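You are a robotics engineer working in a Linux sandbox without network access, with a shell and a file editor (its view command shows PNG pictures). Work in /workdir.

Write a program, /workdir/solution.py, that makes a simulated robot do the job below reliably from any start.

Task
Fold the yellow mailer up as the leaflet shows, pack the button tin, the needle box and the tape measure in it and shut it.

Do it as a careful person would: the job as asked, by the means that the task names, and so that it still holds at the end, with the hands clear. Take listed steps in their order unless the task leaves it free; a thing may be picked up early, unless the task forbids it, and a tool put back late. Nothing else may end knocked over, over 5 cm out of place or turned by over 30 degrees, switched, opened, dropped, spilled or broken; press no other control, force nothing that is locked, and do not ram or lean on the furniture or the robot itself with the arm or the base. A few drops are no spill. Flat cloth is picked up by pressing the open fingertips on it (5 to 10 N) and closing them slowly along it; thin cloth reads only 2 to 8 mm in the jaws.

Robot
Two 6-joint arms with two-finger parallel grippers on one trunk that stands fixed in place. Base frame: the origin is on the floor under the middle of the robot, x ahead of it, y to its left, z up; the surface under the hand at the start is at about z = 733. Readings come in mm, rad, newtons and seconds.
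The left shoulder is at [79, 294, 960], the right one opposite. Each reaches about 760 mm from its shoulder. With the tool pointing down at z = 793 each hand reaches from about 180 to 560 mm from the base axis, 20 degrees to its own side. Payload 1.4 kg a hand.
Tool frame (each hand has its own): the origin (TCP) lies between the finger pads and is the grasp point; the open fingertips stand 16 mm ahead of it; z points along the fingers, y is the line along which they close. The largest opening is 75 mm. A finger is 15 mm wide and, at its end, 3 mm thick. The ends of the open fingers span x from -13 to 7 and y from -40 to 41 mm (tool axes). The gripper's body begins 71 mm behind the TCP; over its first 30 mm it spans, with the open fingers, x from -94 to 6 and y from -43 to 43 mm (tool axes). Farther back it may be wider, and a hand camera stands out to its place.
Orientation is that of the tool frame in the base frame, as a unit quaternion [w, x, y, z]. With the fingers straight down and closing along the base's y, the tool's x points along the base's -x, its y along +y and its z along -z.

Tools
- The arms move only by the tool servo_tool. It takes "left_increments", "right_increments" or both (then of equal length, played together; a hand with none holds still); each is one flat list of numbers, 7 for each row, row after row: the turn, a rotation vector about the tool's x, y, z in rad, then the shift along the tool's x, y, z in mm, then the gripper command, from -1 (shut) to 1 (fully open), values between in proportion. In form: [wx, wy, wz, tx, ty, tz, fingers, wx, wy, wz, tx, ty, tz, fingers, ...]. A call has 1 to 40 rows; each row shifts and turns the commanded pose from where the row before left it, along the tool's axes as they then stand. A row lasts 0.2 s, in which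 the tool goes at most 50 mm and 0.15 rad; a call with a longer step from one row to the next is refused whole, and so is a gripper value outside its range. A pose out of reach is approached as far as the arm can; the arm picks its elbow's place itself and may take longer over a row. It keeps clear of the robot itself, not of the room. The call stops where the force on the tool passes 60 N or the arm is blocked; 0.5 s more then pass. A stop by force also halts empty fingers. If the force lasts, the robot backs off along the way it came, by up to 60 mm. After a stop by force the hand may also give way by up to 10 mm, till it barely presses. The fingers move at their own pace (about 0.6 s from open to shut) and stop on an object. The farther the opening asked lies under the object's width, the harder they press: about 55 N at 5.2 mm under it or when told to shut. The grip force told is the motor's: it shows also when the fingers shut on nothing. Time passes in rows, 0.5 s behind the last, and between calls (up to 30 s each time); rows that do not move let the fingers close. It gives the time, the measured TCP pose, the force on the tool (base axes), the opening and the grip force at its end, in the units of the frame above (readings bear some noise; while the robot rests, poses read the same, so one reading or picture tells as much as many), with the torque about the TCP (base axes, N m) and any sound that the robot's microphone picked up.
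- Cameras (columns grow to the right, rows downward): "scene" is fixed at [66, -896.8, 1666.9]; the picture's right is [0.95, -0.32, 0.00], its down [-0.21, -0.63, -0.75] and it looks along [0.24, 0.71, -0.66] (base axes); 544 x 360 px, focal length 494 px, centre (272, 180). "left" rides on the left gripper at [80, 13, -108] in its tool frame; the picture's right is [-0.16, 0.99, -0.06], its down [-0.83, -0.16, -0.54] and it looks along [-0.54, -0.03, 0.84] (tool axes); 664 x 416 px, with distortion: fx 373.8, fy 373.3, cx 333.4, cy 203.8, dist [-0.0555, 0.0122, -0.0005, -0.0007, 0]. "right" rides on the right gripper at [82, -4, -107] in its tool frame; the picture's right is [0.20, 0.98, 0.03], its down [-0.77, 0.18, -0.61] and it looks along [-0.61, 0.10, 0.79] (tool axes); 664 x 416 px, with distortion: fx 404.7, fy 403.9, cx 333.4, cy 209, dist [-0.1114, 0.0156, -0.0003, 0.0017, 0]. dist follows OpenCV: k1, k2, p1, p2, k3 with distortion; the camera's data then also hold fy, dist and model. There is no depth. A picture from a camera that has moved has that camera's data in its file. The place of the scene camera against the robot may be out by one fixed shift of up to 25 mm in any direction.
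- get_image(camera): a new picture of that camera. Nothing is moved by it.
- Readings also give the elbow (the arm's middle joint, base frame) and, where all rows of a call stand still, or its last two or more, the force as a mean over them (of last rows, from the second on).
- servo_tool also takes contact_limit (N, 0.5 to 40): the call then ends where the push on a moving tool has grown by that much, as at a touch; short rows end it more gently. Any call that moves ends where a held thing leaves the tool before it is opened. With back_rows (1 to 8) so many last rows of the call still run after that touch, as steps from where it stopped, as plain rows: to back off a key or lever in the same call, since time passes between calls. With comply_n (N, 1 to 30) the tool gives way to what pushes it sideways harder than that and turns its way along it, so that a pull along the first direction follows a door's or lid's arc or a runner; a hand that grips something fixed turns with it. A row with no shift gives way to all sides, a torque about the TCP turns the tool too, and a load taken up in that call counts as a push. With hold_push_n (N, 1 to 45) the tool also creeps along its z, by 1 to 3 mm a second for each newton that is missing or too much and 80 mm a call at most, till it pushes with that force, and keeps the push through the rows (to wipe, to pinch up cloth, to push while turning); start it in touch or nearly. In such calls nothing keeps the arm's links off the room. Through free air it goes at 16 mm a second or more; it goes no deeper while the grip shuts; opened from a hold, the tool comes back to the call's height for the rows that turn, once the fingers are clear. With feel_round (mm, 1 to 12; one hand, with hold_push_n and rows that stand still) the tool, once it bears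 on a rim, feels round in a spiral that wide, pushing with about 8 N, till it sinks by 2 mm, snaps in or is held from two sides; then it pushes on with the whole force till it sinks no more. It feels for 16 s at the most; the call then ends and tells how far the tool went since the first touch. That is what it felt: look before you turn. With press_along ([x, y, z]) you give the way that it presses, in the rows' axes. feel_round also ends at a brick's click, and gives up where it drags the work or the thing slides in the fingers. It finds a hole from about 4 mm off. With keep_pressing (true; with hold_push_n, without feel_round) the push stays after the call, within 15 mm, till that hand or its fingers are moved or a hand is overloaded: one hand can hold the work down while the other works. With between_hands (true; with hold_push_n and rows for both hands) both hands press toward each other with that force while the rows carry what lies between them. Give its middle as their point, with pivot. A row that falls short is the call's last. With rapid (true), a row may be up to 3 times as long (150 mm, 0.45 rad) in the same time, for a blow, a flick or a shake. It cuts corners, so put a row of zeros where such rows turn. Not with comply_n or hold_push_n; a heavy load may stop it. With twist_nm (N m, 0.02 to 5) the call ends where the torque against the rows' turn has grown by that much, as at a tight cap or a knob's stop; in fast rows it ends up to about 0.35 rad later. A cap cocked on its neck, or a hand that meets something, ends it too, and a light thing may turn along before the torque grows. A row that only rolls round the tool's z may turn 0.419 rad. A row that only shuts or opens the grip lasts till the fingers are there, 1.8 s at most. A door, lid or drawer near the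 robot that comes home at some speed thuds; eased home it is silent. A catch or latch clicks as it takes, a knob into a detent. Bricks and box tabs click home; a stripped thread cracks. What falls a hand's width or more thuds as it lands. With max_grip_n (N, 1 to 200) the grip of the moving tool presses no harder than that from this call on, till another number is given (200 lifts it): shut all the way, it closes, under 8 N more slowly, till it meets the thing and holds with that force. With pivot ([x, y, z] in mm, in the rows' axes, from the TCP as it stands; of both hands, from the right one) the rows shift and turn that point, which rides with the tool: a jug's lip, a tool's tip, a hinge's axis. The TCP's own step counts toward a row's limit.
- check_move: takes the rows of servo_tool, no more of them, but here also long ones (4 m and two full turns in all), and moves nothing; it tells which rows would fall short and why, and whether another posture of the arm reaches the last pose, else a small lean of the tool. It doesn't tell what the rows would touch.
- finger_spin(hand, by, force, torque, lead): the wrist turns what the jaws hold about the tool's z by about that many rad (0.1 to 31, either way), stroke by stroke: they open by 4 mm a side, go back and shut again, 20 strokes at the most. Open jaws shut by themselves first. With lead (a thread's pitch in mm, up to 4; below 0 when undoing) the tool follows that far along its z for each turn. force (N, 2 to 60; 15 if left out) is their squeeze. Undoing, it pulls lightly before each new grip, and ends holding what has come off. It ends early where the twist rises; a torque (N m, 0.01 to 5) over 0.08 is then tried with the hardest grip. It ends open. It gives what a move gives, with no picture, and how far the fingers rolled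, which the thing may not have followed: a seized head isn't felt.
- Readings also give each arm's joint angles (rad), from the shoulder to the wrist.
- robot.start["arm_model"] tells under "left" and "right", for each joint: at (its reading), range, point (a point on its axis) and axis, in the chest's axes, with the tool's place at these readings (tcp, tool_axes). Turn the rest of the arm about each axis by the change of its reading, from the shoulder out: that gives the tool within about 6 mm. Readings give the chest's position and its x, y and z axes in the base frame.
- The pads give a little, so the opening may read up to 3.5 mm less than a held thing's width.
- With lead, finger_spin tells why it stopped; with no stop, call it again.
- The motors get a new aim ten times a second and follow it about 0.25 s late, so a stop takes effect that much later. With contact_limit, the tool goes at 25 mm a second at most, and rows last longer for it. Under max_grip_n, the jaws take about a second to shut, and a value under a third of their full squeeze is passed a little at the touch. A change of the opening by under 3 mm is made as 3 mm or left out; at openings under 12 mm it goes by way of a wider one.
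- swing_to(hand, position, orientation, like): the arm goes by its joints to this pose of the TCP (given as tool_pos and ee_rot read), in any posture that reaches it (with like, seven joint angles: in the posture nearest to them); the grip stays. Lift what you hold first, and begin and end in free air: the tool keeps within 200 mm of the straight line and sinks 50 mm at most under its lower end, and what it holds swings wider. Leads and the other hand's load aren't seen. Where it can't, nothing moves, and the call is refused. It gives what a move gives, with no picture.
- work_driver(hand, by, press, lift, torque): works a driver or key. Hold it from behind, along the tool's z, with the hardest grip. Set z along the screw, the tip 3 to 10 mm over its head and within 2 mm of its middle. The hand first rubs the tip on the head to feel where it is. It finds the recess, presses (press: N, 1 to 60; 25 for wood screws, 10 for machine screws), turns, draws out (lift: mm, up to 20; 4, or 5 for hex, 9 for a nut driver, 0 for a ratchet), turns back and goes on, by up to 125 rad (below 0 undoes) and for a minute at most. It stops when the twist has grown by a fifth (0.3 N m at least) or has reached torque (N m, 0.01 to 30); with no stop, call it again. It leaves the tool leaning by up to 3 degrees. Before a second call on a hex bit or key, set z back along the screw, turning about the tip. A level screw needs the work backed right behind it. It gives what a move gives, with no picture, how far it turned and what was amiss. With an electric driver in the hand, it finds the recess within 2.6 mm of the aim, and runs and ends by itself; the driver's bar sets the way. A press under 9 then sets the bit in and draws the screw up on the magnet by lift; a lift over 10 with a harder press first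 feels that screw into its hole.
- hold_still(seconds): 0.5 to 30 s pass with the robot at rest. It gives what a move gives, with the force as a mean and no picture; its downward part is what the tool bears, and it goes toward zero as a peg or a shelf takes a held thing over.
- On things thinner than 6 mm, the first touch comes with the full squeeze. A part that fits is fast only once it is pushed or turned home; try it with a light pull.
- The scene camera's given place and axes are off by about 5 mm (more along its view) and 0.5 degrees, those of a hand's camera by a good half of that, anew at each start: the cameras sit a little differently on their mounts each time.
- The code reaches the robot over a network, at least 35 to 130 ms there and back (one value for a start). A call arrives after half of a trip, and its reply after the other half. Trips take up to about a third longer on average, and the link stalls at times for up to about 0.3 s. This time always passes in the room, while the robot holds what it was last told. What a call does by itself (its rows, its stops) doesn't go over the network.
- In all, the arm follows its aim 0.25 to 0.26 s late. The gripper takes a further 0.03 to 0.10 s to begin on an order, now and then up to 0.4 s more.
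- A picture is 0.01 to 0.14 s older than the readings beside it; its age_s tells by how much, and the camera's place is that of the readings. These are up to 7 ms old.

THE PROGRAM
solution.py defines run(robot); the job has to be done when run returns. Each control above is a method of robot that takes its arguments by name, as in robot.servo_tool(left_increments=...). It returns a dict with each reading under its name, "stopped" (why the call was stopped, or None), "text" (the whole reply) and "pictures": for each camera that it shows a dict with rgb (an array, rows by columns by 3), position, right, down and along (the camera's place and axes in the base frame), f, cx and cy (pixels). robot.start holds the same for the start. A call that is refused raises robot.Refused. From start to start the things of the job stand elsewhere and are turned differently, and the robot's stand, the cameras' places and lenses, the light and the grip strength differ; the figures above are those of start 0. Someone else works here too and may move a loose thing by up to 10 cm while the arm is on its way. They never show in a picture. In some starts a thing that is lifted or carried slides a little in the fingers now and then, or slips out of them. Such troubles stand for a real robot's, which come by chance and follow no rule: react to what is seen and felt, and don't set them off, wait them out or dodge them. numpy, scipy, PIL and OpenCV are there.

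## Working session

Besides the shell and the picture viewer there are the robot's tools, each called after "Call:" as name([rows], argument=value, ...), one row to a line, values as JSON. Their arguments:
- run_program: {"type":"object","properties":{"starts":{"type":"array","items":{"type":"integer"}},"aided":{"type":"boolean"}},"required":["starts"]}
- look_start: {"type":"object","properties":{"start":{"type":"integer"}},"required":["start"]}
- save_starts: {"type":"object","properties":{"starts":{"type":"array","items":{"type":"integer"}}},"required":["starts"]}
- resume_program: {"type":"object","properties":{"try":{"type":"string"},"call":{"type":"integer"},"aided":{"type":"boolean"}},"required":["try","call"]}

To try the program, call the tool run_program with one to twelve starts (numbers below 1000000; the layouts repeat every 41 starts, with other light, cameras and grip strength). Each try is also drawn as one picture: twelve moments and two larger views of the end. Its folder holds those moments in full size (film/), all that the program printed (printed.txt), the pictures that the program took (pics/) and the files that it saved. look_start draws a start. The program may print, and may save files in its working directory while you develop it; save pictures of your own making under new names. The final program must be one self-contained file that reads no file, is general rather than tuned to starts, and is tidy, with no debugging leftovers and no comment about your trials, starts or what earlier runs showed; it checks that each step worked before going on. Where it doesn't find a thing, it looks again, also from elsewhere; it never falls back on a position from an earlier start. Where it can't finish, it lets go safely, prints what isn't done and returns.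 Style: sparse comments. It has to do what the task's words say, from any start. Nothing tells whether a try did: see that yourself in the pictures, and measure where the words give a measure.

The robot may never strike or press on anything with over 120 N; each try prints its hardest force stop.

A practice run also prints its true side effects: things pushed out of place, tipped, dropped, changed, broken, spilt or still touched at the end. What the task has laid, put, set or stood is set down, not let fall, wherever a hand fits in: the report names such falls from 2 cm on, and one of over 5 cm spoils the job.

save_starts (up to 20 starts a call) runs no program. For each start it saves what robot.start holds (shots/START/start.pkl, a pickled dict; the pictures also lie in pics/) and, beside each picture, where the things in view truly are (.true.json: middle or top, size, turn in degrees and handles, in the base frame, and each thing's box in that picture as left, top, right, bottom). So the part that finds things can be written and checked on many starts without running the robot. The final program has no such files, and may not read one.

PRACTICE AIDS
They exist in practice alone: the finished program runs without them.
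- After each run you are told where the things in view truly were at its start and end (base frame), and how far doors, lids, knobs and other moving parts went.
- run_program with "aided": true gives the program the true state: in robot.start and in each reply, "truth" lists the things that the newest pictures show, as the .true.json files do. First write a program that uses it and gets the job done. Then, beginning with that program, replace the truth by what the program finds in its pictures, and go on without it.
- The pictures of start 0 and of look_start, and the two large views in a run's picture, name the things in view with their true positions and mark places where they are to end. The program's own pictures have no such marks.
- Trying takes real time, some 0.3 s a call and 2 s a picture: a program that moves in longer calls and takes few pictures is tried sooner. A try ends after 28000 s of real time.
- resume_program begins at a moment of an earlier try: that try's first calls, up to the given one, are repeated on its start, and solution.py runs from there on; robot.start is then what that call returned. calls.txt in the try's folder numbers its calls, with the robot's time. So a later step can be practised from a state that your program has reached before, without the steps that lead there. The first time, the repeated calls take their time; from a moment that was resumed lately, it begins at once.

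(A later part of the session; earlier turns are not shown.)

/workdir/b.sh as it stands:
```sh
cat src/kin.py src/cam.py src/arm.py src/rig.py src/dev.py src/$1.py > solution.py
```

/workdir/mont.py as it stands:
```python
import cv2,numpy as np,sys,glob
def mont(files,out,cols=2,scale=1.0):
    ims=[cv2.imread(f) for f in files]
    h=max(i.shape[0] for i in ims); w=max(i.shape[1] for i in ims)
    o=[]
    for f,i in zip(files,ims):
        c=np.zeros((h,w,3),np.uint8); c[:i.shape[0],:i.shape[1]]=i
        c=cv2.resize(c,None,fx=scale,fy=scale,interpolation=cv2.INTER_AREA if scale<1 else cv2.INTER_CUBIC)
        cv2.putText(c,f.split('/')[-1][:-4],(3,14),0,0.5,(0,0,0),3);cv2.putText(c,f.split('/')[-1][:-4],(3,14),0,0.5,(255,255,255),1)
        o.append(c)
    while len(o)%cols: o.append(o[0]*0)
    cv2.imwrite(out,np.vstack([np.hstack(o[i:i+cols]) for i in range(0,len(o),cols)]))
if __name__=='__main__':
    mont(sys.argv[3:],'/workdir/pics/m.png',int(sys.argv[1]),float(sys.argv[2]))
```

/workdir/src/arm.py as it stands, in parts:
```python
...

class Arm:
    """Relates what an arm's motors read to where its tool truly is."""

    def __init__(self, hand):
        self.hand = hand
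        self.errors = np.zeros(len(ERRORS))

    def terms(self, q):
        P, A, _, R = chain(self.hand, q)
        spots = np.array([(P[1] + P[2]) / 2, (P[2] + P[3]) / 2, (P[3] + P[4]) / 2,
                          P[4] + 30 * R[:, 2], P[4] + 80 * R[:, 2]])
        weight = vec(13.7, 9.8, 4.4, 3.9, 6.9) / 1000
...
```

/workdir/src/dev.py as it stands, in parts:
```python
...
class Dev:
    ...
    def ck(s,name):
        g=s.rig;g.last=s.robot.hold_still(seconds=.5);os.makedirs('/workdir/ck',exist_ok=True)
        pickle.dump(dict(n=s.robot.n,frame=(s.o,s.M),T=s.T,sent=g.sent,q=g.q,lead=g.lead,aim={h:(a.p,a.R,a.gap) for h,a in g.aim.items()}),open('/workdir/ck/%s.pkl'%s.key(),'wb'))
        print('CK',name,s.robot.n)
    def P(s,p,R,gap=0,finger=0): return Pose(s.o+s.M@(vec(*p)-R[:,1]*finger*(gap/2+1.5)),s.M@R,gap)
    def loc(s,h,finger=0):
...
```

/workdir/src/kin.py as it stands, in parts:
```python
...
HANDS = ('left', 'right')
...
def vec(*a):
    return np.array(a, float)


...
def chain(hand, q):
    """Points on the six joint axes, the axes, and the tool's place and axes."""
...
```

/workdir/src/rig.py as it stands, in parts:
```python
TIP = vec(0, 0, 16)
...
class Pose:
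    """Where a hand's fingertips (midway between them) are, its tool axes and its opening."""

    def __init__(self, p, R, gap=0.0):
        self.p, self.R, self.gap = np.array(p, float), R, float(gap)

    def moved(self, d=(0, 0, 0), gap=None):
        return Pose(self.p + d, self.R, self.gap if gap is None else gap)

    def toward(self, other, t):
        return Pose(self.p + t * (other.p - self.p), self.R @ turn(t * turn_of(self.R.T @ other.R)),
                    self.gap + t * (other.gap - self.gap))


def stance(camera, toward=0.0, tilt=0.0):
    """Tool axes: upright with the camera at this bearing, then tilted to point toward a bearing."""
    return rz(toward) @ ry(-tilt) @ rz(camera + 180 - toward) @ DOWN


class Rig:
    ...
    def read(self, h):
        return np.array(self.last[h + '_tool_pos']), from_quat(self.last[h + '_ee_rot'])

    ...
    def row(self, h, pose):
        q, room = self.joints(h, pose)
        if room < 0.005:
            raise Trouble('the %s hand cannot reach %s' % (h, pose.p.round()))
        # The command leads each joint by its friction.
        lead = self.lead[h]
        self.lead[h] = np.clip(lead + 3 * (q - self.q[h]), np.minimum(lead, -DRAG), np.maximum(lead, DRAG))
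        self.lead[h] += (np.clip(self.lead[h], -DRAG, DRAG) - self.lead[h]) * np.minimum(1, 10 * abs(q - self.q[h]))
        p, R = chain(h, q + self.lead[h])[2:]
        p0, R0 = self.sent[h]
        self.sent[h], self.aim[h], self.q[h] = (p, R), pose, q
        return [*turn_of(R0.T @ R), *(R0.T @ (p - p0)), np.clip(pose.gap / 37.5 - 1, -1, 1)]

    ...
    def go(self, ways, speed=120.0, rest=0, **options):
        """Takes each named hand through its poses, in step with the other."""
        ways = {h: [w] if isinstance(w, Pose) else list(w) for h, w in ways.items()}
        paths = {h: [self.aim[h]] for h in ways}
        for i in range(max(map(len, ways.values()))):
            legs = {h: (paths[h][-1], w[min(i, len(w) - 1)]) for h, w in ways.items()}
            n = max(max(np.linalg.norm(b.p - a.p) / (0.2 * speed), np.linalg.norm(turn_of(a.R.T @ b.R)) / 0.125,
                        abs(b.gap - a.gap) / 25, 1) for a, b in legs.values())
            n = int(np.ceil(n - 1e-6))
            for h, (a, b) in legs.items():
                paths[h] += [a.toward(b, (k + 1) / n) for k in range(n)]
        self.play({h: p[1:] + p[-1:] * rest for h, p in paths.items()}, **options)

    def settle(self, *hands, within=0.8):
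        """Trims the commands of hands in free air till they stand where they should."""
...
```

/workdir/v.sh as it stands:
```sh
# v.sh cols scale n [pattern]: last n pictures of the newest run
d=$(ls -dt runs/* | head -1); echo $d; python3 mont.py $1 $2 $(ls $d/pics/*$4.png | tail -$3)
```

View /workdir/pics/mosaic.png

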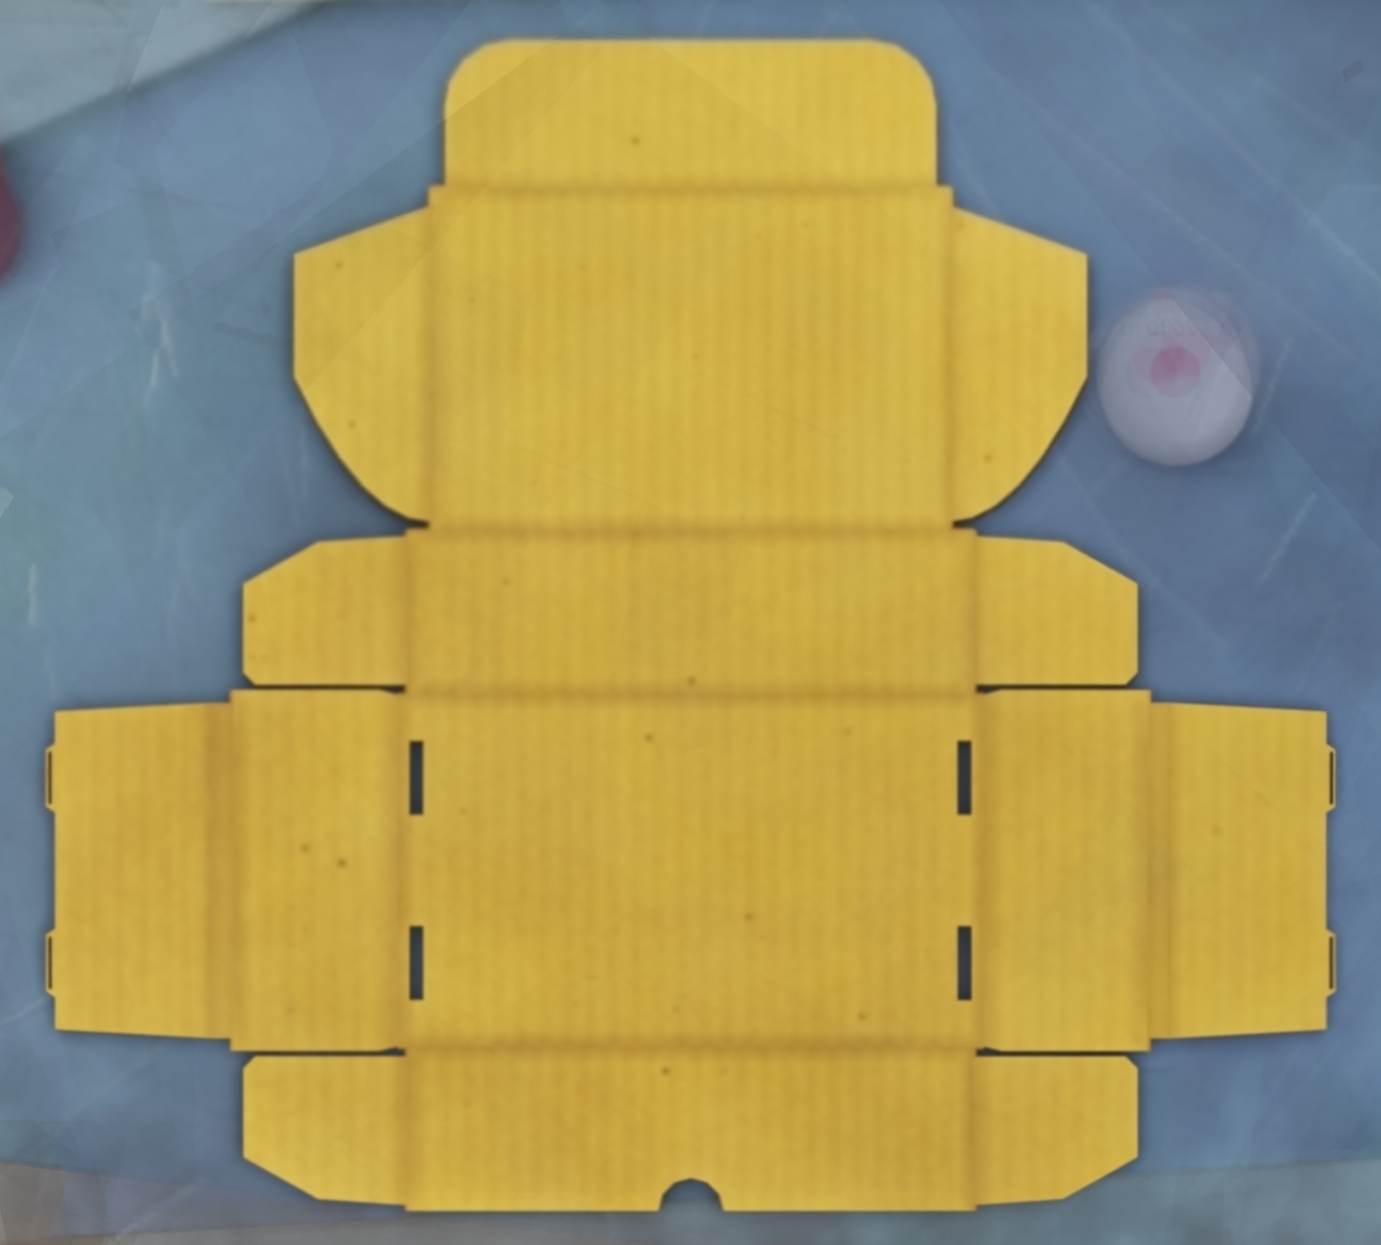

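```bash
cd /workdir && python3 - <<'E'
s=open('src/rig.py').read()
s=s.replace('''    """Where a hand's fingertips (midway between them) are, its tool axes and its opening."""

    def __init__(self, p, R, gap=0.0):
        self.p, self.R, self.gap = np.array(p, float), R, float(gap)

    def moved(self, d=(0, 0, 0), gap=None):
        return Pose(self.p + d, self.R, self.gap if gap is None else gap)
''','''    """Where a hand's fingertips (midway between them) are, its axes, its opening and the force it exerts."""

    def __init__(self, p, R, gap=0.0, push=(0, 0, 0)):
        self.p, self.R, self.gap, self.push = np.array(p, float), R, float(gap), np.array(push, float)

    def moved(self, d=(0, 0, 0), gap=None, push=(0, 0, 0)):
        return Pose(self.p + d, self.R, self.gap if gap is None else gap, push)
''')
s=s.replace('''self.gap + t * (other.gap - self.gap))''','''self.gap + t * (other.gap - self.gap), self.push + t * (other.push - self.push))''')
s=s.replace('''        p, R = chain(h, q + self.lead[h])[2:]
''','''        P, A, p, R = chain(h, q)
        wind = np.cross(A, p + R @ TIP - P) @ pose.push / STIFFNESS
        p, R = chain(h, q + self.lead[h] + wind)[2:]
''')
s=s.replace('''abs(b.gap - a.gap) / 25, 1)''','''abs(b.gap - a.gap) / 25, np.linalg.norm(b.push - a.push) / 4, 1)''')
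open('src/rig.py','w').write(s)
s=open('src/arm.py').read()
s=s.replace("\n\n\nclass Arm","\nSTIFFNESS = vec(78, 78, 78, 10.5, 10.5, 10) * 1000\n\n\nclass Arm")
open('src/arm.py','w').write(s)
s=open('src/dev.py').read()
s=s.replace("def P(s,p,R,gap=0,finger=0): return Pose(s.o+s.M@(vec(*p)-R[:,1]*finger*(gap/2+1.5)),s.M@R,gap)","def P(s,p,R,gap=0,finger=0,F=(0,0,0)): return Pose(s.o+s.M@(vec(*p)-R[:,1]*finger*(gap/2+1.5)),s.M@R,gap,s.M@vec(*F))")
open('src/dev.py','w').write(s)
E
cat > src/e7.py <<'E'
def run(robot):
    d=Dev(robot,13);g=d.rig;P=d.P
    RL=stance(-90,0,30)
    R=stance(0,90,25)
    see=lambda t:d.see(t,'right')
    g.go({'left':P((-50,20,60),RL),'right':P((60,-125,60),R)})
    g.go({'left':P((-50,20,10),RL),'right':P((60,-123,10),R)})
    g.settle(*HANDS)
    g.go({'left':[P((-50,20,3),RL),P((-50,20,3),RL,F=(0,0,-20))],'right':P((60,-121,0),R,F=(0,0,-1))},30);see('down')
    g.go({'right':[P((60,-115,0),R),P((60,-115,0),R,F=(0,5,0))]},20,rest=2);see('in')
    def arc(a,r,out=0,F=0):
        c,s=np.cos(np.radians(a)),np.sin(np.radians(a))
        return P((60,-59-r*c-out*s,1+r*s-out*c),R,F=(0,F*c,-F*s))
    g.go({'right':[arc(a,56,F=5) for a in (10,20,30)]},20);see(30)
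    g.go({'right':[arc(a,56,F=4) for a in (40,50,60)]},20);see(60)
    d.see('s','scene')
    d.ck('60')
E
sh b.sh e7
```

```text
(no output)
```

Call:
run_program(starts=[13], aided=true)

```text
start 13: the program ran to its end; ended at 18 s after 16 calls; force stops 0; side effects: mk box is still touched; picture: runs/016_start13/film.png
truly, at the start (base frame, mm): yellow mailer middle [421.0, -17.0, 739.0], turned -89.0 degrees; button tin middle [678.0, -290.0, 748.0], turned -78.0 degrees; yellow mailer inside top [425.0, -17.0, 740.0], turned -89.0 degrees; needle box middle [534.0, 245.0, 747.0], turned -121.0 degrees; tape measure middle [425.0, 371.0, 747.0], turned 58.0 degrees; yellow mailer right front ear middle [339.0, -140.0, 739.0], turned to -0.0 degrees (shut 90.0, open 0.0); yellow mailer left inner wall middle [417.0, 170.0, 739.0], turned to 0.0 degrees (shut 90.0, open 0.0); yellow mailer left wall top middle [417.0, 139.0, 739.0], turned to 0.0 degrees (shut 90.0, open 0.0); yellow mailer left front ear middle [333.0, 101.0, 739.0], turned to -0.0 degrees (shut 90.0, open 0.0); yellow mailer front wall middle [335.0, -20.0, 739.0], turned to 0.0 degrees (shut 90.0, open 0.0); yellow mailer left outer wall middle [418.0, 109.0, 739.0], turned to -0.0 degrees (shut 90.0, open 0.0); yellow mailer right outer wall middle [425.0, -143.0, 739.0], turned to -0.0 degrees (shut 90.0, open 0.0); yellow mailer right wall top middle [425.0, -174.0, 739.0], turned to 0.0 degrees (shut 90.0, open 0.0); yellow mailer right inner wall middle [426.0, -204.0, 739.0], turned to 0.0 degrees (shut 90.0, open 0.0); yellow mailer left back ear middle [503.0, 106.0, 739.0], turned to 0.0 degrees (shut 90.0, open 0.0); yellow mailer right back ear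 middle [510.0, -136.0, 739.0], turned to 0.0 degrees (shut 90.0, open 0.0)
truly, at the end (base frame, mm): yellow mailer middle [423.0, -17.0, 739.0], turned -88.0 degrees; button tin middle [678.0, -290.0, 748.0], turned -78.0 degrees; yellow mailer inside top [427.0, -17.0, 740.0], turned -88.0 degrees; needle box middle [534.0, 245.0, 747.0], turned -121.0 degrees; tape measure middle [425.0, 371.0, 747.0], turned 58.0 degrees; yellow mailer left outer wall middle [418.0, 109.0, 739.0], turned to 0.1 degrees (shut 90.0, open 0.0); yellow mailer front wall middle [337.0, -20.0, 739.0], turned to 0.0 degrees (shut 90.0, open 0.0); yellow mailer right front ear middle [343.0, -141.0, 739.0], turned to 0.0 degrees (shut 90.0, open 0.0); yellow mailer back wall middle [510.0, -13.0, 739.0], turned to 0.0 degrees (shut 90.0, open 0.0); yellow mailer left back ear middle [504.0, 108.0, 739.0], turned to 0.0 degrees (shut 90.0, open 0.0); yellow mailer left wall top middle [417.0, 140.0, 739.0], turned to -0.0 degrees (shut 90.0, open 0.0); yellow mailer left front ear middle [333.0, 101.0, 739.0], turned to 0.0 degrees (shut 90.0, open 0.0); yellow mailer left inner wall middle [416.0, 170.0, 739.0], turned to -0.0 degrees (shut 90.0, open 0.0); yellow mailer right outer wall middle [428.0, -143.0, 739.0], turned to 0.0 degrees (shut 90.0, open 0.0); yellow mailer right wall top middle [430.0, -173.0, 739.0], turned to 0.0 degrees (shut 90.0, open 0.0); yellow mailer left lid wing middle [592.0, 97.0, 739.0], turned to 0.0 degrees (shut 90.0, open 0.0)
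truly, parts that move: yellow mailer right front ear turns from 90 (shut) to 0 (open) degrees: -0 at the start, -0 to -0 on the way, 0 at the end; yellow mailer left inner wall turns from 90 (shut) to 0 (open) degrees: 0 at the start, 0 to 0 on the way, -0 at the end; yellow mailer left wall top turns from 90 (shut) to 0 (open) degrees: 0 at the start, 0 to 0 on the way, -0 at the end; yellow mailer left front ear turns from 90 (shut) to 0 (open) degrees: -0 at the start, -0 to -0 on the way, 0 at the end; yellow mailer front wall turns from 90 (shut) to 0 (open) degrees: 0 at the start, 0 to 0 on the way, 0 at the end; yellow mailer left outer wall turns from 90 (shut) to 0 (open) degrees: -0 at the start, -0 to 0.1 on the way, 0.1 at the end; yellow mailer right outer wall turns from 90 (shut) to 0 (open) degrees: -0 at the start, -0 to -0 on the way, 0 at the end; yellow mailer right wall top turns from 90 (shut) to 0 (open) degrees: 0 at the start, 0 to 0 on the way, 0 at the end
down |  | box (0,0,2) -89 0 | l (-53,19,-2) F(-1,1,21) r (60,-122,-3) F(0,0,0)
in |  | box (0,2,2) -88 0 | l (-53,19,-2) F(-1,1,21) r (56,-110,0) F(0,-4,0)
30 |  | box (0,2,2) -88 0 | l (-53,19,-2) F(-1,1,20) r (52,-90,35) F(0,-1,-1)
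60 |  | box (0,2,2) -88 0 | l (-53,19,-2) F(0,1,21) r (58,-84,48) F(-1,0,0)
s |  | box (0,2,2) -88 0 | l (-53,19,-2) F(0,1,21) r (58,-84,48) F(-1,0,0)
CK 60 16
```

```bash
cd /workdir && sh v.sh 2 0.9 5
```

```text
runs/016_start13
```

View /workdir/pics/m.png

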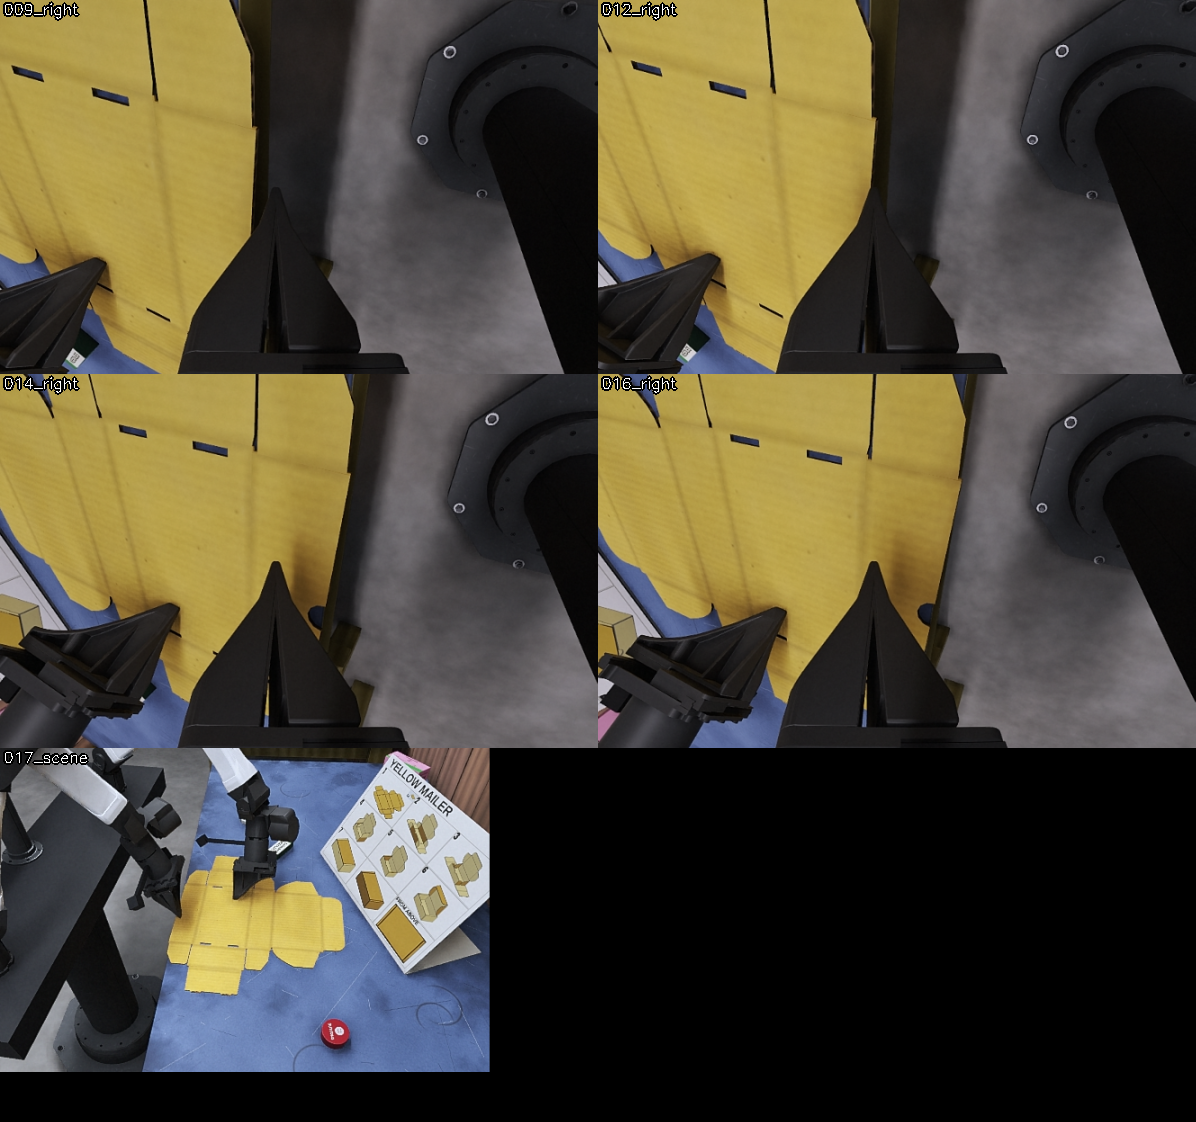

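```bash
cd /workdir && cat > src/e7.py <<'E'
def run(robot):
    d=Dev(robot,13);g=d.rig;P=d.P
    RL=stance(-90,0,20);RR=stance(-90,180,20)
    see=lambda t:d.see(t,'right')
    two=lambda y,z,F=0:{'left':P((-75,y,z),RL,F=(0,0,-F)),'right':P((75,y,z),RR,F=(0,0,-F))}
    g.go(two(0,50));g.go(two(0,3),60);g.go(two(0,3,4));g.go(two(30,3,4),50);see('drag');g.go(two(30,3));g.go(two(30,40));d.see('s','scene',frame=True)
    d.ck('dragged')
    RL=stance(-90,0,30)
    R=stance(0,90,25)
    g.go({'left':P((-20,20,40),RL),'right':P((60,-125,40),R)})
    g.go({'left':P((-20,20,10),RL),'right':P((60,-123,10),R)})
    g.settle(*HANDS)
    g.go({'left':[P((-20,20,3),RL),P((-20,20,3),RL,F=(0,0,-20))],'right':P((60,-121,0),R,F=(0,0,-1))},30);see('down')
    g.go({'right':[P((60,-115,0),R),P((60,-115,0),R,F=(0,5,0))]},20,rest=2);see('in')
    def arc(a,r,out=0,F=0):
        c,s=np.cos(np.radians(a)),np.sin(np.radians(a))
        return P((60,-59-r*c-out*s,1+r*s-out*c),R,F=(0,F*c,-F*s))
    g.go({'right':[arc(a,56,F=5) for a in (10,20,30)]},20);see(30)
    g.go({'right':[arc(a,56,F=4) for a in (40,50,60)]},20);see(60)
    d.see('s','scene')
    d.ck('60')
E
sh b.sh e7
```

```text
(no output)
```

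Call:
run_program(starts=[13], aided=true)

```text
start 13: the program ran to its end; ended at 26 s after 25 calls; force stops 0; side effects: mk box is still touched; picture: runs/017_start13/film.png
truly, at the start (base frame, mm): yellow mailer middle [421.0, -17.0, 739.0], turned -89.0 degrees; button tin middle [678.0, -290.0, 748.0], turned -78.0 degrees; yellow mailer inside top [425.0, -17.0, 740.0], turned -89.0 degrees; needle box middle [534.0, 245.0, 747.0], turned -121.0 degrees; tape measure middle [425.0, 371.0, 747.0], turned 58.0 degrees; yellow mailer right front ear middle [339.0, -140.0, 739.0], turned to -0.0 degrees (shut 90.0, open 0.0); yellow mailer left inner wall middle [417.0, 170.0, 739.0], turned to 0.0 degrees (shut 90.0, open 0.0); yellow mailer left wall top middle [417.0, 139.0, 739.0], turned to 0.0 degrees (shut 90.0, open 0.0); yellow mailer left front ear middle [333.0, 101.0, 739.0], turned to -0.0 degrees (shut 90.0, open 0.0); yellow mailer front wall middle [335.0, -20.0, 739.0], turned to 0.0 degrees (shut 90.0, open 0.0); yellow mailer left outer wall middle [418.0, 109.0, 739.0], turned to -0.0 degrees (shut 90.0, open 0.0); yellow mailer right outer wall middle [425.0, -143.0, 739.0], turned to -0.0 degrees (shut 90.0, open 0.0); yellow mailer right wall top middle [425.0, -174.0, 739.0], turned to 0.0 degrees (shut 90.0, open 0.0); yellow mailer right inner wall middle [426.0, -204.0, 739.0], turned to 0.0 degrees (shut 90.0, open 0.0); yellow mailer left back ear middle [503.0, 106.0, 739.0], turned to 0.0 degrees (shut 90.0, open 0.0); yellow mailer right back ear middle [510.0, -136.0, 739.0], turned to 0.0 degrees (shut 90.0, open 0.0)
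truly, at the end (base frame, mm): yellow mailer middle [435.0, -17.0, 739.0], turned -88.0 degrees; button tin middle [678.0, -290.0, 748.0], turned -78.0 degrees; yellow mailer inside top [439.0, -17.0, 740.0], turned -88.0 degrees; needle box middle [534.0, 245.0, 747.0], turned -121.0 degrees; tape measure middle [425.0, 371.0, 747.0], turned 58.0 degrees; yellow mailer back wall middle [522.0, -15.0, 739.0], turned to 0.0 degrees (shut 90.0, open 0.0); yellow mailer front wall middle [349.0, -20.0, 739.0], turned to 0.0 degrees (shut 90.0, open 0.0); yellow mailer right front ear middle [353.0, -141.0, 739.0], turned to 0.0 degrees (shut 90.0, open 0.0); yellow mailer left outer wall middle [432.0, 109.0, 739.0], turned to 0.0 degrees (shut 90.0, open 0.0); yellow mailer left back ear middle [517.0, 106.0, 739.0], turned to 0.0 degrees (shut 90.0, open 0.0); yellow mailer right outer wall middle [438.0, -143.0, 739.0], turned to 0.0 degrees (shut 90.0, open 0.0); yellow mailer left wall top middle [431.0, 139.0, 739.0], turned to -0.0 degrees (shut 90.0, open 0.0); yellow mailer left front ear middle [347.0, 101.0, 739.0], turned to 0.0 degrees (shut 90.0, open 0.0); yellow mailer right wall top middle [439.0, -174.0, 739.0], turned to -0.0 degrees (shut 90.0, open 0.0); yellow mailer lid middle [607.0, -13.0, 739.0], turned to 0.0 degrees (shut 90.0, open 0.0); yellow mailer left inner wall middle [430.0, 170.0, 739.0], turned to -0.0 degrees (shut 90.0, open 0.0)
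truly, parts that move: yellow mailer right front ear turns from 90 (shut) to 0 (open) degrees: -0 at the start, -0 to -0 on the way, 0 at the end; yellow mailer left inner wall turns from 90 (shut) to 0 (open) degrees: 0 at the start, 0 to 0 on the way, -0 at the end; yellow mailer left wall top turns from 90 (shut) to 0 (open) degrees: 0 at the start, 0 to 0 on the way, -0 at the end; yellow mailer left front ear turns from 90 (shut) to 0 (open) degrees: -0 at the start, -0 to -0 on the way, 0 at the end; yellow mailer front wall turns from 90 (shut) to 0 (open) degrees: 0 at the start, 0 to 0 on the way, 0 at the end; yellow mailer left outer wall turns from 90 (shut) to 0 (open) degrees: -0 at the start, -0 to -0 on the way, 0 at the end; yellow mailer right outer wall turns from 90 (shut) to 0 (open) degrees: -0 at the start, -0 to -0 on the way, 0 at the end; yellow mailer right wall top turns from 90 (shut) to 0 (open) degrees: 0 at the start, 0 to 0 on the way, -0 at the end
drag |  | box (0,13,2) -88 0 | l (-78,13,2) F(-1,-4,4) r (78,13,2) F(1,-5,5)
s |  | box (0,14,2) -88 0 | l (-72,29,41) F(1,3,-2) r (73,30,41) F(-1,0,-2)
CK dragged 9
down |  | box (0,0,2) -88 0 | l (-22,21,-2) F(-1,0,20) r (60,-123,-3) F(0,-1,1)
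in |  | box (0,0,2) -88 0 | l (-22,21,-2) F(1,0,20) r (60,-121,-2) F(0,-8,2)
30 |  | box (0,0,2) -88 0 | l (-22,21,-2) F(-1,0,19) r (52,-90,35) F(0,1,-3)
60 |  | box (0,0,2) -88 0 | l (-22,21,-2) F(0,0,19) r (57,-84,48) F(0,0,0)
s |  | box (0,0,2) -88 0 | l (-22,21,-2) F(0,0,19) r (57,-84,48) F(0,0,0)
CK 60 25
```

```bash
cd /workdir && d=runs/017_start13/pics; ls $d; python3 mont.py 2 0.9 $d/014_right.png $d/017_right.png 2>/dev/null || true; cat runs/017_start13/calls.txt | cut -c1-150 | head -30
```

```text
000_left.json
000_left.png
000_right.json
000_right.png
000_scene.json
000_scene.png
006_right.json
006_right.png
009_scene.json
009_scene.png
020_right.json
020_right.png
022_right.json
022_right.png
024_right.json
024_right.png
027_right.json
027_right.png
028_scene.json
028_scene.png
1 2.4 s servo_tool
2 3.8 s servo_tool
3 4.6 s servo_tool
4 5.8 s servo_tool
5 5.9 s get_image
6 6.6 s servo_tool
7 7.6 s servo_tool
8 7.7 s get_image
9 8.8 s hold_still
10 12.2 s servo_tool
11 13.1 s servo_tool
12 13.9 s servo_tool
13 14.7 s servo_tool
14 15.4 s servo_tool
15 16.2 s servo_tool
16 18.2 s servo_tool
17 18.2 s get_image
18 20.1 s servo_tool
19 20.1 s get_image
20 22.5 s servo_tool
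21 22.6 s get_image
22 25.0 s servo_tool
23 25.0 s get_image
24 25.1 s get_image
25 26.2 s hold_still
```

```bash
cd /workdir && cat > crop.py <<'E'
import sys,cv2,numpy as np
# crop.py cols scale x0 y0 x1 y1 files
c=int(sys.argv[1]);s=float(sys.argv[2]);x0,y0,x1,y1=map(int,sys.argv[3:7])
I=[]
for f in sys.argv[7:]:
    im=cv2.resize(cv2.imread(f)[y0:y1,x0:x1],None,fx=s,fy=s,interpolation=cv2.INTER_CUBIC if s>1 else cv2.INTER_AREA)
    cv2.putText(im,f.split('/')[-1][:-4],(2,12),0,.4,(0,0,0),3);cv2.putText(im,f.split('/')[-1][:-4],(2,12),0,.4,(255,255,255),1);I.append(im)
while len(I)%c:I.append(I[0]*0)
cv2.imwrite('pics/m.png',np.vstack([np.hstack(I[i:i+c]) for i in range(0,len(I),c)]))
E
d=runs/017_start13/pics; python3 crop.py 2 2.5 270 130 470 280 $d/020_right.png $d/022_right.png
```

```text
(no output)
```

View /workdir/pics/m.png

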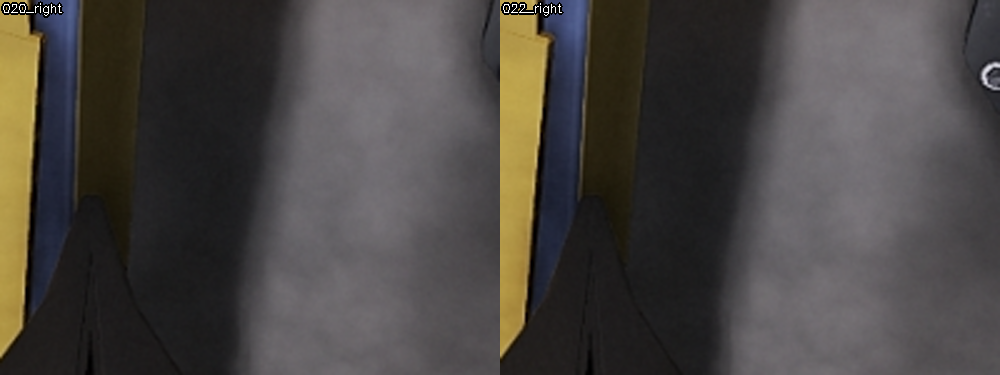

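```bash
cd /workdir && python3 - <<'E'
s=open('src/e7.py').read()
s=s.replace("two=lambda y,z,F=0:{'left':P((-75,y,z),RL,F=(0,0,-F)),'right':P((75,y,z),RR,F=(0,0,-F))}","two=lambda y,z,F=0,f=0:{'left':P((-75,y,z),RL,F=(0,f,-F)),'right':P((75,y,z),RR,F=(0,f,-F))}")
s=s.replace("g.go(two(30,3,4),50)","g.go(two(30,3,4,2),50)")
open('src/e7.py','w').write(s)
E
sh b.sh e7
```

```text
(no output)
```

Call:
run_program(starts=[13], aided=true)

```text
start 13: the program ran to its end; ended at 27 s after 25 calls; force stops 0; side effects: mk box is still touched; picture: runs/018_start13/film.png
truly, at the start (base frame, mm): yellow mailer middle [421.0, -17.0, 739.0], turned -89.0 degrees; button tin middle [678.0, -290.0, 748.0], turned -78.0 degrees; yellow mailer inside top [425.0, -17.0, 740.0], turned -89.0 degrees; needle box middle [534.0, 245.0, 747.0], turned -121.0 degrees; tape measure middle [425.0, 371.0, 747.0], turned 58.0 degrees; yellow mailer right front ear middle [339.0, -140.0, 739.0], turned to -0.0 degrees (shut 90.0, open 0.0); yellow mailer left inner wall middle [417.0, 170.0, 739.0], turned to 0.0 degrees (shut 90.0, open 0.0); yellow mailer left wall top middle [417.0, 139.0, 739.0], turned to 0.0 degrees (shut 90.0, open 0.0); yellow mailer left front ear middle [333.0, 101.0, 739.0], turned to -0.0 degrees (shut 90.0, open 0.0); yellow mailer front wall middle [335.0, -20.0, 739.0], turned to 0.0 degrees (shut 90.0, open 0.0); yellow mailer left outer wall middle [418.0, 109.0, 739.0], turned to -0.0 degrees (shut 90.0, open 0.0); yellow mailer right outer wall middle [425.0, -143.0, 739.0], turned to -0.0 degrees (shut 90.0, open 0.0); yellow mailer right wall top middle [425.0, -174.0, 739.0], turned to 0.0 degrees (shut 90.0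, open 0.0); yellow mailer right inner wall middle [426.0, -204.0, 739.0], turned to 0.0 degrees (shut 90.0, open 0.0); yellow mailer left back ear middle [503.0, 106.0, 739.0], turned to 0.0 degrees (shut 90.0, open 0.0); yellow mailer right back ear middle [510.0, -136.0, 739.0], turned to 0.0 degrees (shut 90.0, open 0.0)
truly, at the end (base frame, mm): yellow mailer middle [448.0, -17.0, 739.0], turned -88.0 degrees; button tin middle [678.0, -290.0, 748.0], turned -78.0 degrees; yellow mailer inside top [452.0, -17.0, 740.0], turned -88.0 degrees; needle box middle [534.0, 245.0, 747.0], turned -121.0 degrees; tape measure middle [425.0, 371.0, 747.0], turned 58.0 degrees; yellow mailer back wall middle [534.0, -14.0, 739.0], turned to 0.0 degrees (shut 90.0, open 0.0); yellow mailer front wall middle [362.0, -20.0, 739.0], turned to 1.0 degrees (shut 90.0, open 0.0); yellow mailer right front ear middle [366.0, -140.0, 739.0], turned to 0.0 degrees (shut 90.0, open 0.0); yellow mailer left outer wall middle [444.0, 109.0, 739.0], turned to 0.0 degrees (shut 90.0, open 0.0); yellow mailer left back ear middle [529.0, 107.0, 739.0], turned to 0.0 degrees (shut 90.0, open 0.0); yellow mailer right outer wall middle [452.0, -143.0, 739.0], turned to 0.0 degrees (shut 90.0, open 0.0); yellow mailer left wall top middle [443.0, 140.0, 739.0], turned to -0.0 degrees (shut 90.0, open 0.0); yellow mailer left front ear middle [359.0, 101.0, 739.0], turned to 0.0 degrees (shut 90.0, open 0.0); yellow mailer right wall top middle [453.0, -174.0, 739.0], turned to -0.0 degrees (shut 90.0, open 0.0); yellow mailer lid middle [619.0, -11.0, 739.0], turned to -0.0 degrees (shut 90.0, open 0.0); yellow mailer left inner wall middle [442.0, 170.0, 739.0], turned to -0.0 degrees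 (shut 90.0, open 0.0)
truly, parts that move: yellow mailer right front ear turns from 90 (shut) to 0 (open) degrees: -0 at the start, -0 to -0 on the way, 0 at the end; yellow mailer left inner wall turns from 90 (shut) to 0 (open) degrees: 0 at the start, 0 to 0 on the way, -0 at the end; yellow mailer left wall top turns from 90 (shut) to 0 (open) degrees: 0 at the start, 0 to 0 on the way, -0 at the end; yellow mailer left front ear turns from 90 (shut) to 0 (open) degrees: -0 at the start, -0 to -0 on the way, 0 at the end; yellow mailer front wall turns from 90 (shut) to 0 (open) degrees: 0 at the start, 0 to 1 on the way, 1 at the end; yellow mailer left outer wall turns from 90 (shut) to 0 (open) degrees: -0 at the start, -0 to -0 on the way, 0 at the end; yellow mailer right outer wall turns from 90 (shut) to 0 (open) degrees: -0 at the start, -0 to -0 on the way, 0 at the end; yellow mailer right wall top turns from 90 (shut) to 0 (open) degrees: 0 at the start, 0 to 0 on the way, -0 at the end
drag |  | box (1,26,2) -88 0 | l (-78,30,2) F(-2,-4,4) r (78,31,2) F(2,-6,6)
s |  | box (1,27,2) -88 0 | l (-75,31,40) F(0,1,-2) r (75,31,41) F(0,4,-1)
CK dragged 9
down |  | box (0,0,2) -88 0 | l (-23,17,-2) F(-1,1,21) r (59,-121,-1) F(0,-1,1)
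in |  | box (0,0,2) -88 0 | l (-23,17,-2) F(1,1,20) r (58,-113,-1) F(2,-6,2)
30 | f=1 | box (0,0,2) -88 0 | l (-23,17,-2) F(0,1,20) r (53,-89,37) F(2,-3,2)
60 | f=1 | box (0,0,2) -88 0 | l (-23,17,-2) F(0,1,20) r (57,-83,48) F(2,-2,0)
s | f=1 | box (0,0,2) -88 0 | l (-23,17,-2) F(0,1,20) r (57,-83,48) F(2,-2,0)
CK 60 25
```

```bash
cd /workdir && cat > src/e7.py <<'E'
def run(robot):
    d=Dev(robot,13);g=d.rig;P=d.P
    RL=stance(-90,0,30)
    R=stance(0,90,20);f=1 if R[2,1]<0 else -1
    see=lambda t:d.see(t,'right',hands=['right'],f=f)
    Q=lambda p,F=(0,0,0):P(p,R,70,f,F)
    g.go({'left':P((-30,30,40),RL),'right':Q((60,-125,40))})
    g.go({'left':P((-30,30,10),RL),'right':Q((60,-121,8))})
    g.settle('right')
    g.go({'left':[P((-30,30,3),RL),P((-30,30,3),RL,F=(0,0,-20))],'right':Q((60,-119,0))},30);see('down')
    g.go({'right':[Q((60,-115,0)),Q((60,-115,0),(0,5,0))]},20,rest=0);see('in')
    def arc(a,r,out=0,F=0):
        c,s=np.cos(np.radians(a)),np.sin(np.radians(a))
        return Q((60,-59-r*c-out*s,1+r*s-out*c),(0,F*c,-F*s))
    g.go({'right':[arc(a,55,F=5) for a in (10,20,30)]},50);see(30)
    g.go({'right':[arc(a,55,F=4) for a in (40,50,60)]},50);see(60)
    d.ck('60')
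    g.go({'right':[arc(55,66),arc(10,70)]},50);see('rel')
    d.ck('rel')
E
sh b.sh e7
```

```text
(no output)
```

Call:
resume_program(try="018_start13", call=9, aided=true)

```text
start 13: the program ran to its end; ended at 27 s after 18 calls; force stops 0; side effects: mk box is still touched; picture: runs/019_start13/film.png
truly, at the start (base frame, mm): yellow mailer middle [421.0, -17.0, 739.0], turned -89.0 degrees; button tin middle [678.0, -290.0, 748.0], turned -78.0 degrees; yellow mailer inside top [425.0, -17.0, 740.0], turned -89.0 degrees; needle box middle [534.0, 245.0, 747.0], turned -121.0 degrees; tape measure middle [425.0, 371.0, 747.0], turned 58.0 degrees; yellow mailer right front ear middle [339.0, -140.0, 739.0], turned to -0.0 degrees (shut 90.0, open 0.0); yellow mailer left inner wall middle [417.0, 170.0, 739.0], turned to 0.0 degrees (shut 90.0, open 0.0); yellow mailer left wall top middle [417.0, 139.0, 739.0], turned to 0.0 degrees (shut 90.0, open 0.0); yellow mailer left front ear middle [333.0, 101.0, 739.0], turned to -0.0 degrees (shut 90.0, open 0.0); yellow mailer front wall middle [335.0, -20.0, 739.0], turned to 0.0 degrees (shut 90.0, open 0.0); yellow mailer left outer wall middle [418.0, 109.0, 739.0], turned to -0.0 degrees (shut 90.0, open 0.0); yellow mailer right outer wall middle [425.0, -143.0, 739.0], turned to -0.0 degrees (shut 90.0, open 0.0); yellow mailer right wall top middle [425.0, -174.0, 739.0], turned to 0.0 degrees (shut 90.0, open 0.0); yellow mailer right inner wall middle [426.0, -204.0, 739.0], turned to 0.0 degrees (shut 90.0, open 0.0); yellow mailer left back ear middle [503.0, 106.0, 739.0], turned to 0.0 degrees (shut 90.0, open 0.0); yellow mailer right back ear middle [510.0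, -136.0, 739.0], turned to 0.0 degrees (shut 90.0, open 0.0)
truly, at the end (base frame, mm): yellow mailer middle [449.0, -16.0, 739.0], turned -87.0 degrees; button tin middle [678.0, -290.0, 748.0], turned -78.0 degrees; yellow mailer inside top [453.0, -16.0, 740.0], turned -87.0 degrees; needle box middle [534.0, 245.0, 747.0], turned -121.0 degrees; tape measure middle [425.0, 371.0, 747.0], turned 58.0 degrees; yellow mailer right front ear middle [369.0, -141.0, 739.0], turned to 0.0 degrees (shut 90.0, open 0.0); yellow mailer back wall middle [536.0, -13.0, 739.0], turned to 0.0 degrees (shut 90.0, open 0.0); yellow mailer front wall middle [363.0, -20.0, 739.0], turned to -0.0 degrees (shut 90.0, open 0.0); yellow mailer left outer wall middle [444.0, 110.0, 739.0], turned to 0.1 degrees (shut 90.0, open 0.0); yellow mailer left back ear middle [529.0, 108.0, 739.0], turned to 0.0 degrees (shut 90.0, open 0.0); yellow mailer left wall top middle [442.0, 140.0, 739.0], turned to -0.0 degrees (shut 90.0, open 0.0); yellow mailer right outer wall middle [455.0, -142.0, 739.0], turned to 0.0 degrees (shut 90.0, open 0.0); yellow mailer left front ear middle [359.0, 101.0, 739.0], turned to 0.0 degrees (shut 90.0, open 0.0); yellow mailer right wall top middle [456.0, -173.0, 739.0], turned to -0.0 degrees (shut 90.0, open 0.0); yellow mailer lid middle [620.0, -9.0, 739.0], turned to -0.0 degrees (shut 90.0, open 0.0); yellow mailer left inner wall middle [441.0, 171.0, 739.0], turned to -0.0 degrees (shut 90.0, open 0.0)
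truly, parts that move: yellow mailer right front ear turns from 90 (shut) to 0 (open) degrees: -0 at the start, -0 to -0 on the way, 0 at the end; yellow mailer left inner wall turns from 90 (shut) to 0 (open) degrees: 0 at the start, 0 to 0 on the way, -0 at the end; yellow mailer left wall top turns from 90 (shut) to 0 (open) degrees: 0 at the start, 0 to 0 on the way, -0 at the end; yellow mailer left front ear turns from 90 (shut) to 0 (open) degrees: -0 at the start, -0 to -0 on the way, 0 at the end; yellow mailer front wall turns from 90 (shut) to 0 (open) degrees: 0 at the start, 0 to 0.1 on the way, -0 at the end; yellow mailer left outer wall turns from 90 (shut) to 0 (open) degrees: -0 at the start, -0 to 0.1 on the way, 0.1 at the end; yellow mailer right outer wall turns from 90 (shut) to 0 (open) degrees: -0 at the start, -0 to -0 on the way, 0 at the end; yellow mailer right wall top turns from 90 (shut) to 0 (open) degrees: 0 at the start, 0 to 0 on the way, -0 at the end
down |  | box (0,0,2) -88 0 | r (59,-117,0) F(0,0,0)
in |  | box (-1,1,2) -87 0 | r (60,-111,2) F(1,-5,2)
30 |  | box (-1,1,2) -87 0 | r (53,-85,33) F(1,0,-1)
60 |  | box (-1,1,2) -87 0 | r (59,-82,44) F(-2,1,1)
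CK 60 24
rel |  | box (-1,1,2) -87 0 | r (62,-130,11) F(0,1,2)
CK rel 27
```

```bash
cd /workdir && python3 - <<'E'
s=open('src/e7.py').read()
s=s.replace("'right':Q((60,-119,0))}","'right':Q((60,-119,0),(0,0,-2))}").replace("[Q((60,-115,0)),Q((60,-115,0),(0,5,0))]","[Q((60,-114,0),(0,1,-2)),Q((60,-114,0),(0,5,-2))]")
s=s.replace("    g.go({'right':[arc(a,55,F=5) for a in (10,20,30)]},50);see(30)\n","    for a in (0,3,6,10,15,20,30): g.go({'right':arc(a,55,F=5)},50);see(a)\n")
open('src/e7.py','w').write(s)
E
sh b.sh e7
```

```text
(no output)
```

Call:
resume_program(try="018_start13", call=9, aided=true)

```text
start 13: the program ran to its end; ended at 31 s after 30 calls; force stops 0; side effects: mk box is still touched; picture: runs/020_start13/film.png
truly, at the start (base frame, mm): yellow mailer middle [421.0, -17.0, 739.0], turned -89.0 degrees; button tin middle [678.0, -290.0, 748.0], turned -78.0 degrees; yellow mailer inside top [425.0, -17.0, 740.0], turned -89.0 degrees; needle box middle [534.0, 245.0, 747.0], turned -121.0 degrees; tape measure middle [425.0, 371.0, 747.0], turned 58.0 degrees; yellow mailer right front ear middle [339.0, -140.0, 739.0], turned to -0.0 degrees (shut 90.0, open 0.0); yellow mailer left inner wall middle [417.0, 170.0, 739.0], turned to 0.0 degrees (shut 90.0, open 0.0); yellow mailer left wall top middle [417.0, 139.0, 739.0], turned to 0.0 degrees (shut 90.0, open 0.0); yellow mailer left front ear middle [333.0, 101.0, 739.0], turned to -0.0 degrees (shut 90.0, open 0.0); yellow mailer front wall middle [335.0, -20.0, 739.0], turned to 0.0 degrees (shut 90.0, open 0.0); yellow mailer left outer wall middle [418.0, 109.0, 739.0], turned to -0.0 degrees (shut 90.0, open 0.0); yellow mailer right outer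 wall middle [425.0, -143.0, 739.0], turned to -0.0 degrees (shut 90.0, open 0.0); yellow mailer right wall top middle [425.0, -174.0, 739.0], turned to 0.0 degrees (shut 90.0, open 0.0); yellow mailer right inner wall middle [426.0, -204.0, 739.0], turned to 0.0 degrees (shut 90.0, open 0.0); yellow mailer left back ear middle [503.0, 106.0, 739.0], turned to 0.0 degrees (shut 90.0, open 0.0); yellow mailer right back ear middle [510.0, -136.0, 739.0], turned to 0.0 degrees (shut 90.0, open 0.0)
truly, at the end (base frame, mm): yellow mailer middle [450.0, -16.0, 739.0], turned -87.0 degrees; button tin middle [678.0, -290.0, 748.0], turned -78.0 degrees; yellow mailer inside top [454.0, -16.0, 740.0], turned -87.0 degrees; needle box middle [534.0, 245.0, 747.0], turned -121.0 degrees; tape measure middle [425.0, 371.0, 747.0], turned 58.0 degrees; yellow mailer right front ear middle [370.0, -141.0, 739.0], turned to 0.0 degrees (shut 90.0, open 0.0); yellow mailer back wall middle [536.0, -12.0, 739.0], turned to 0.0 degrees (shut 90.0, open 0.0); yellow mailer front wall middle [363.0, -20.0, 739.0], turned to 0.8 degrees (shut 90.0, open 0.0); yellow mailer left outer wall middle [444.0, 110.0, 739.0], turned to 0.0 degrees (shut 90.0, open 0.0); yellow mailer left back ear middle [529.0, 108.0, 739.0], turned to 0.0 degrees (shut 90.0, open 0.0); yellow mailer left wall top middle [442.0, 140.0, 739.0], turned to -0.0 degrees (shut 90.0, open 0.0); yellow mailer right outer wall middle [455.0, -142.0, 739.0], turned to 0.0 degrees (shut 90.0, open 0.0); yellow mailer left front ear middle [359.0, 101.0, 739.0], turned to 0.0 degrees (shut 90.0, open 0.0); yellow mailer right wall top middle [457.0, -173.0, 739.0], turned to 0.0 degrees (shut 90.0, open 0.0); yellow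 mailer lid middle [621.0, -8.0, 739.0], turned to -0.0 degrees (shut 90.0, open 0.0); yellow mailer left inner wall middle [441.0, 171.0, 739.0], turned to -0.0 degrees (shut 90.0, open 0.0)
truly, parts that move: yellow mailer right front ear turns from 90 (shut) to 0 (open) degrees: -0 at the start, -0 to -0 on the way, 0 at the end; yellow mailer left inner wall turns from 90 (shut) to 0 (open) degrees: 0 at the start, 0 to 0 on the way, -0 at the end; yellow mailer left wall top turns from 90 (shut) to 0 (open) degrees: 0 at the start, 0 to 0 on the way, -0 at the end; yellow mailer left front ear turns from 90 (shut) to 0 (open) degrees: -0 at the start, -0 to -0 on the way, 0 at the end; yellow mailer front wall turns from 90 (shut) to 0 (open) degrees: 0 at the start, 0 to 3.7 on the way, 0.8 at the end; yellow mailer left outer wall turns from 90 (shut) to 0 (open) degrees: -0 at the start, -0 to 0.1 on the way, 0 at the end; yellow mailer right outer wall turns from 90 (shut) to 0 (open) degrees: -0 at the start, -0 to -0 on the way, 0 at the end; yellow mailer right wall top turns from 90 (shut) to 0 (open) degrees: 0 at the start, 0 to 0 on the way, 0 at the end
down |  | box (0,0,2) -88 0 | r (59,-121,-1) F(1,-1,1)
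in |  | box (-1,1,2) -87 0 | r (59,-111,-1) F(-1,-3,0)
0 |  | box (-1,1,2) -87 0 | r (59,-111,0) F(0,-3,-2)
3 | f=4 | box (-1,2,2) -87 0 | r (58,-111,4) F(-1,-3,-4)
6 | f=1 | box (-1,2,2) -87 0 | r (54,-98,14) F(-1,1,-2)
10 | f=1 | box (-1,2,2) -87 0 | r (49,-85,21) F(0,1,-2)
15 | f=1 | box (-1,2,2) -87 0 | r (50,-85,25) F(-1,2,-2)
20 | f=1 | box (-1,2,2) -87 0 | r (51,-84,28) F(0,0,0)
30 | f=1 | box (-1,2,2) -87 0 | r (53,-85,34) F(-1,1,0)
60 | f=1 | box (-1,2,2) -87 0 | r (58,-82,45) F(0,-2,0)
CK 60 36
rel | f=1 | box (-1,2,2) -87 0 | r (62,-130,12) F(1,0,1)
CK rel 39
```

```bash
cd /workdir && d=runs/020_start13/pics; python3 crop.py 4 3 260 150 360 270 $(ls $d/*right.png | tail -11 | head -4); cp pics/m.png pics/m1.png; ls runs/012_start38/pics runs/011_start38/pics | grep png | tr '\n' ' '; cat runs/012_start38/printed.txt | cut -c1-150
```

```text
013_right.png 015_right.png 018_right.png 020_right.png 022_right.png 024_right.png 026_right.png 029_right.png 031_right.png 033_right.png 035_right.png 038_right.png 000_left.png 000_right.png 000_scene.png ["right hand out of reach, approached as far as the arm can: row 1 (row 1: the arm would meet the robot's body; short by 20.0 mm and 0.017 rad)"]
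Traceback (most recent call last):
  File "solution.py", line 310, in run
    g.go({'left':P((-50,20,10),RL),'right':P((60,-123,10),R)})
    ~~~~^^^^^^^^^^^^^^^^^^^^^^^^^^^^^^^^^^^^^^^^^^^^^^^^^^^^^^
  File "solution.py", line 251, in go
    self.play({h: p[1:] + p[-1:] * rest for h, p in paths.items()}, **options)
    ~~~~~~~~~^^^^^^^^^^^^^^^^^^^^^^^^^^^^^^^^^^^^^^^^^^^^^^^^^^^^^^^^^^^^^^^^^
  File "solution.py", line 238, in play
    raise Trouble(str(notes))
<run_path>.Trouble: ["right hand out of reach, approached as far as the arm can: row 1 (row 1: the arm would meet the robot's body; short by 20.0 mm a
```

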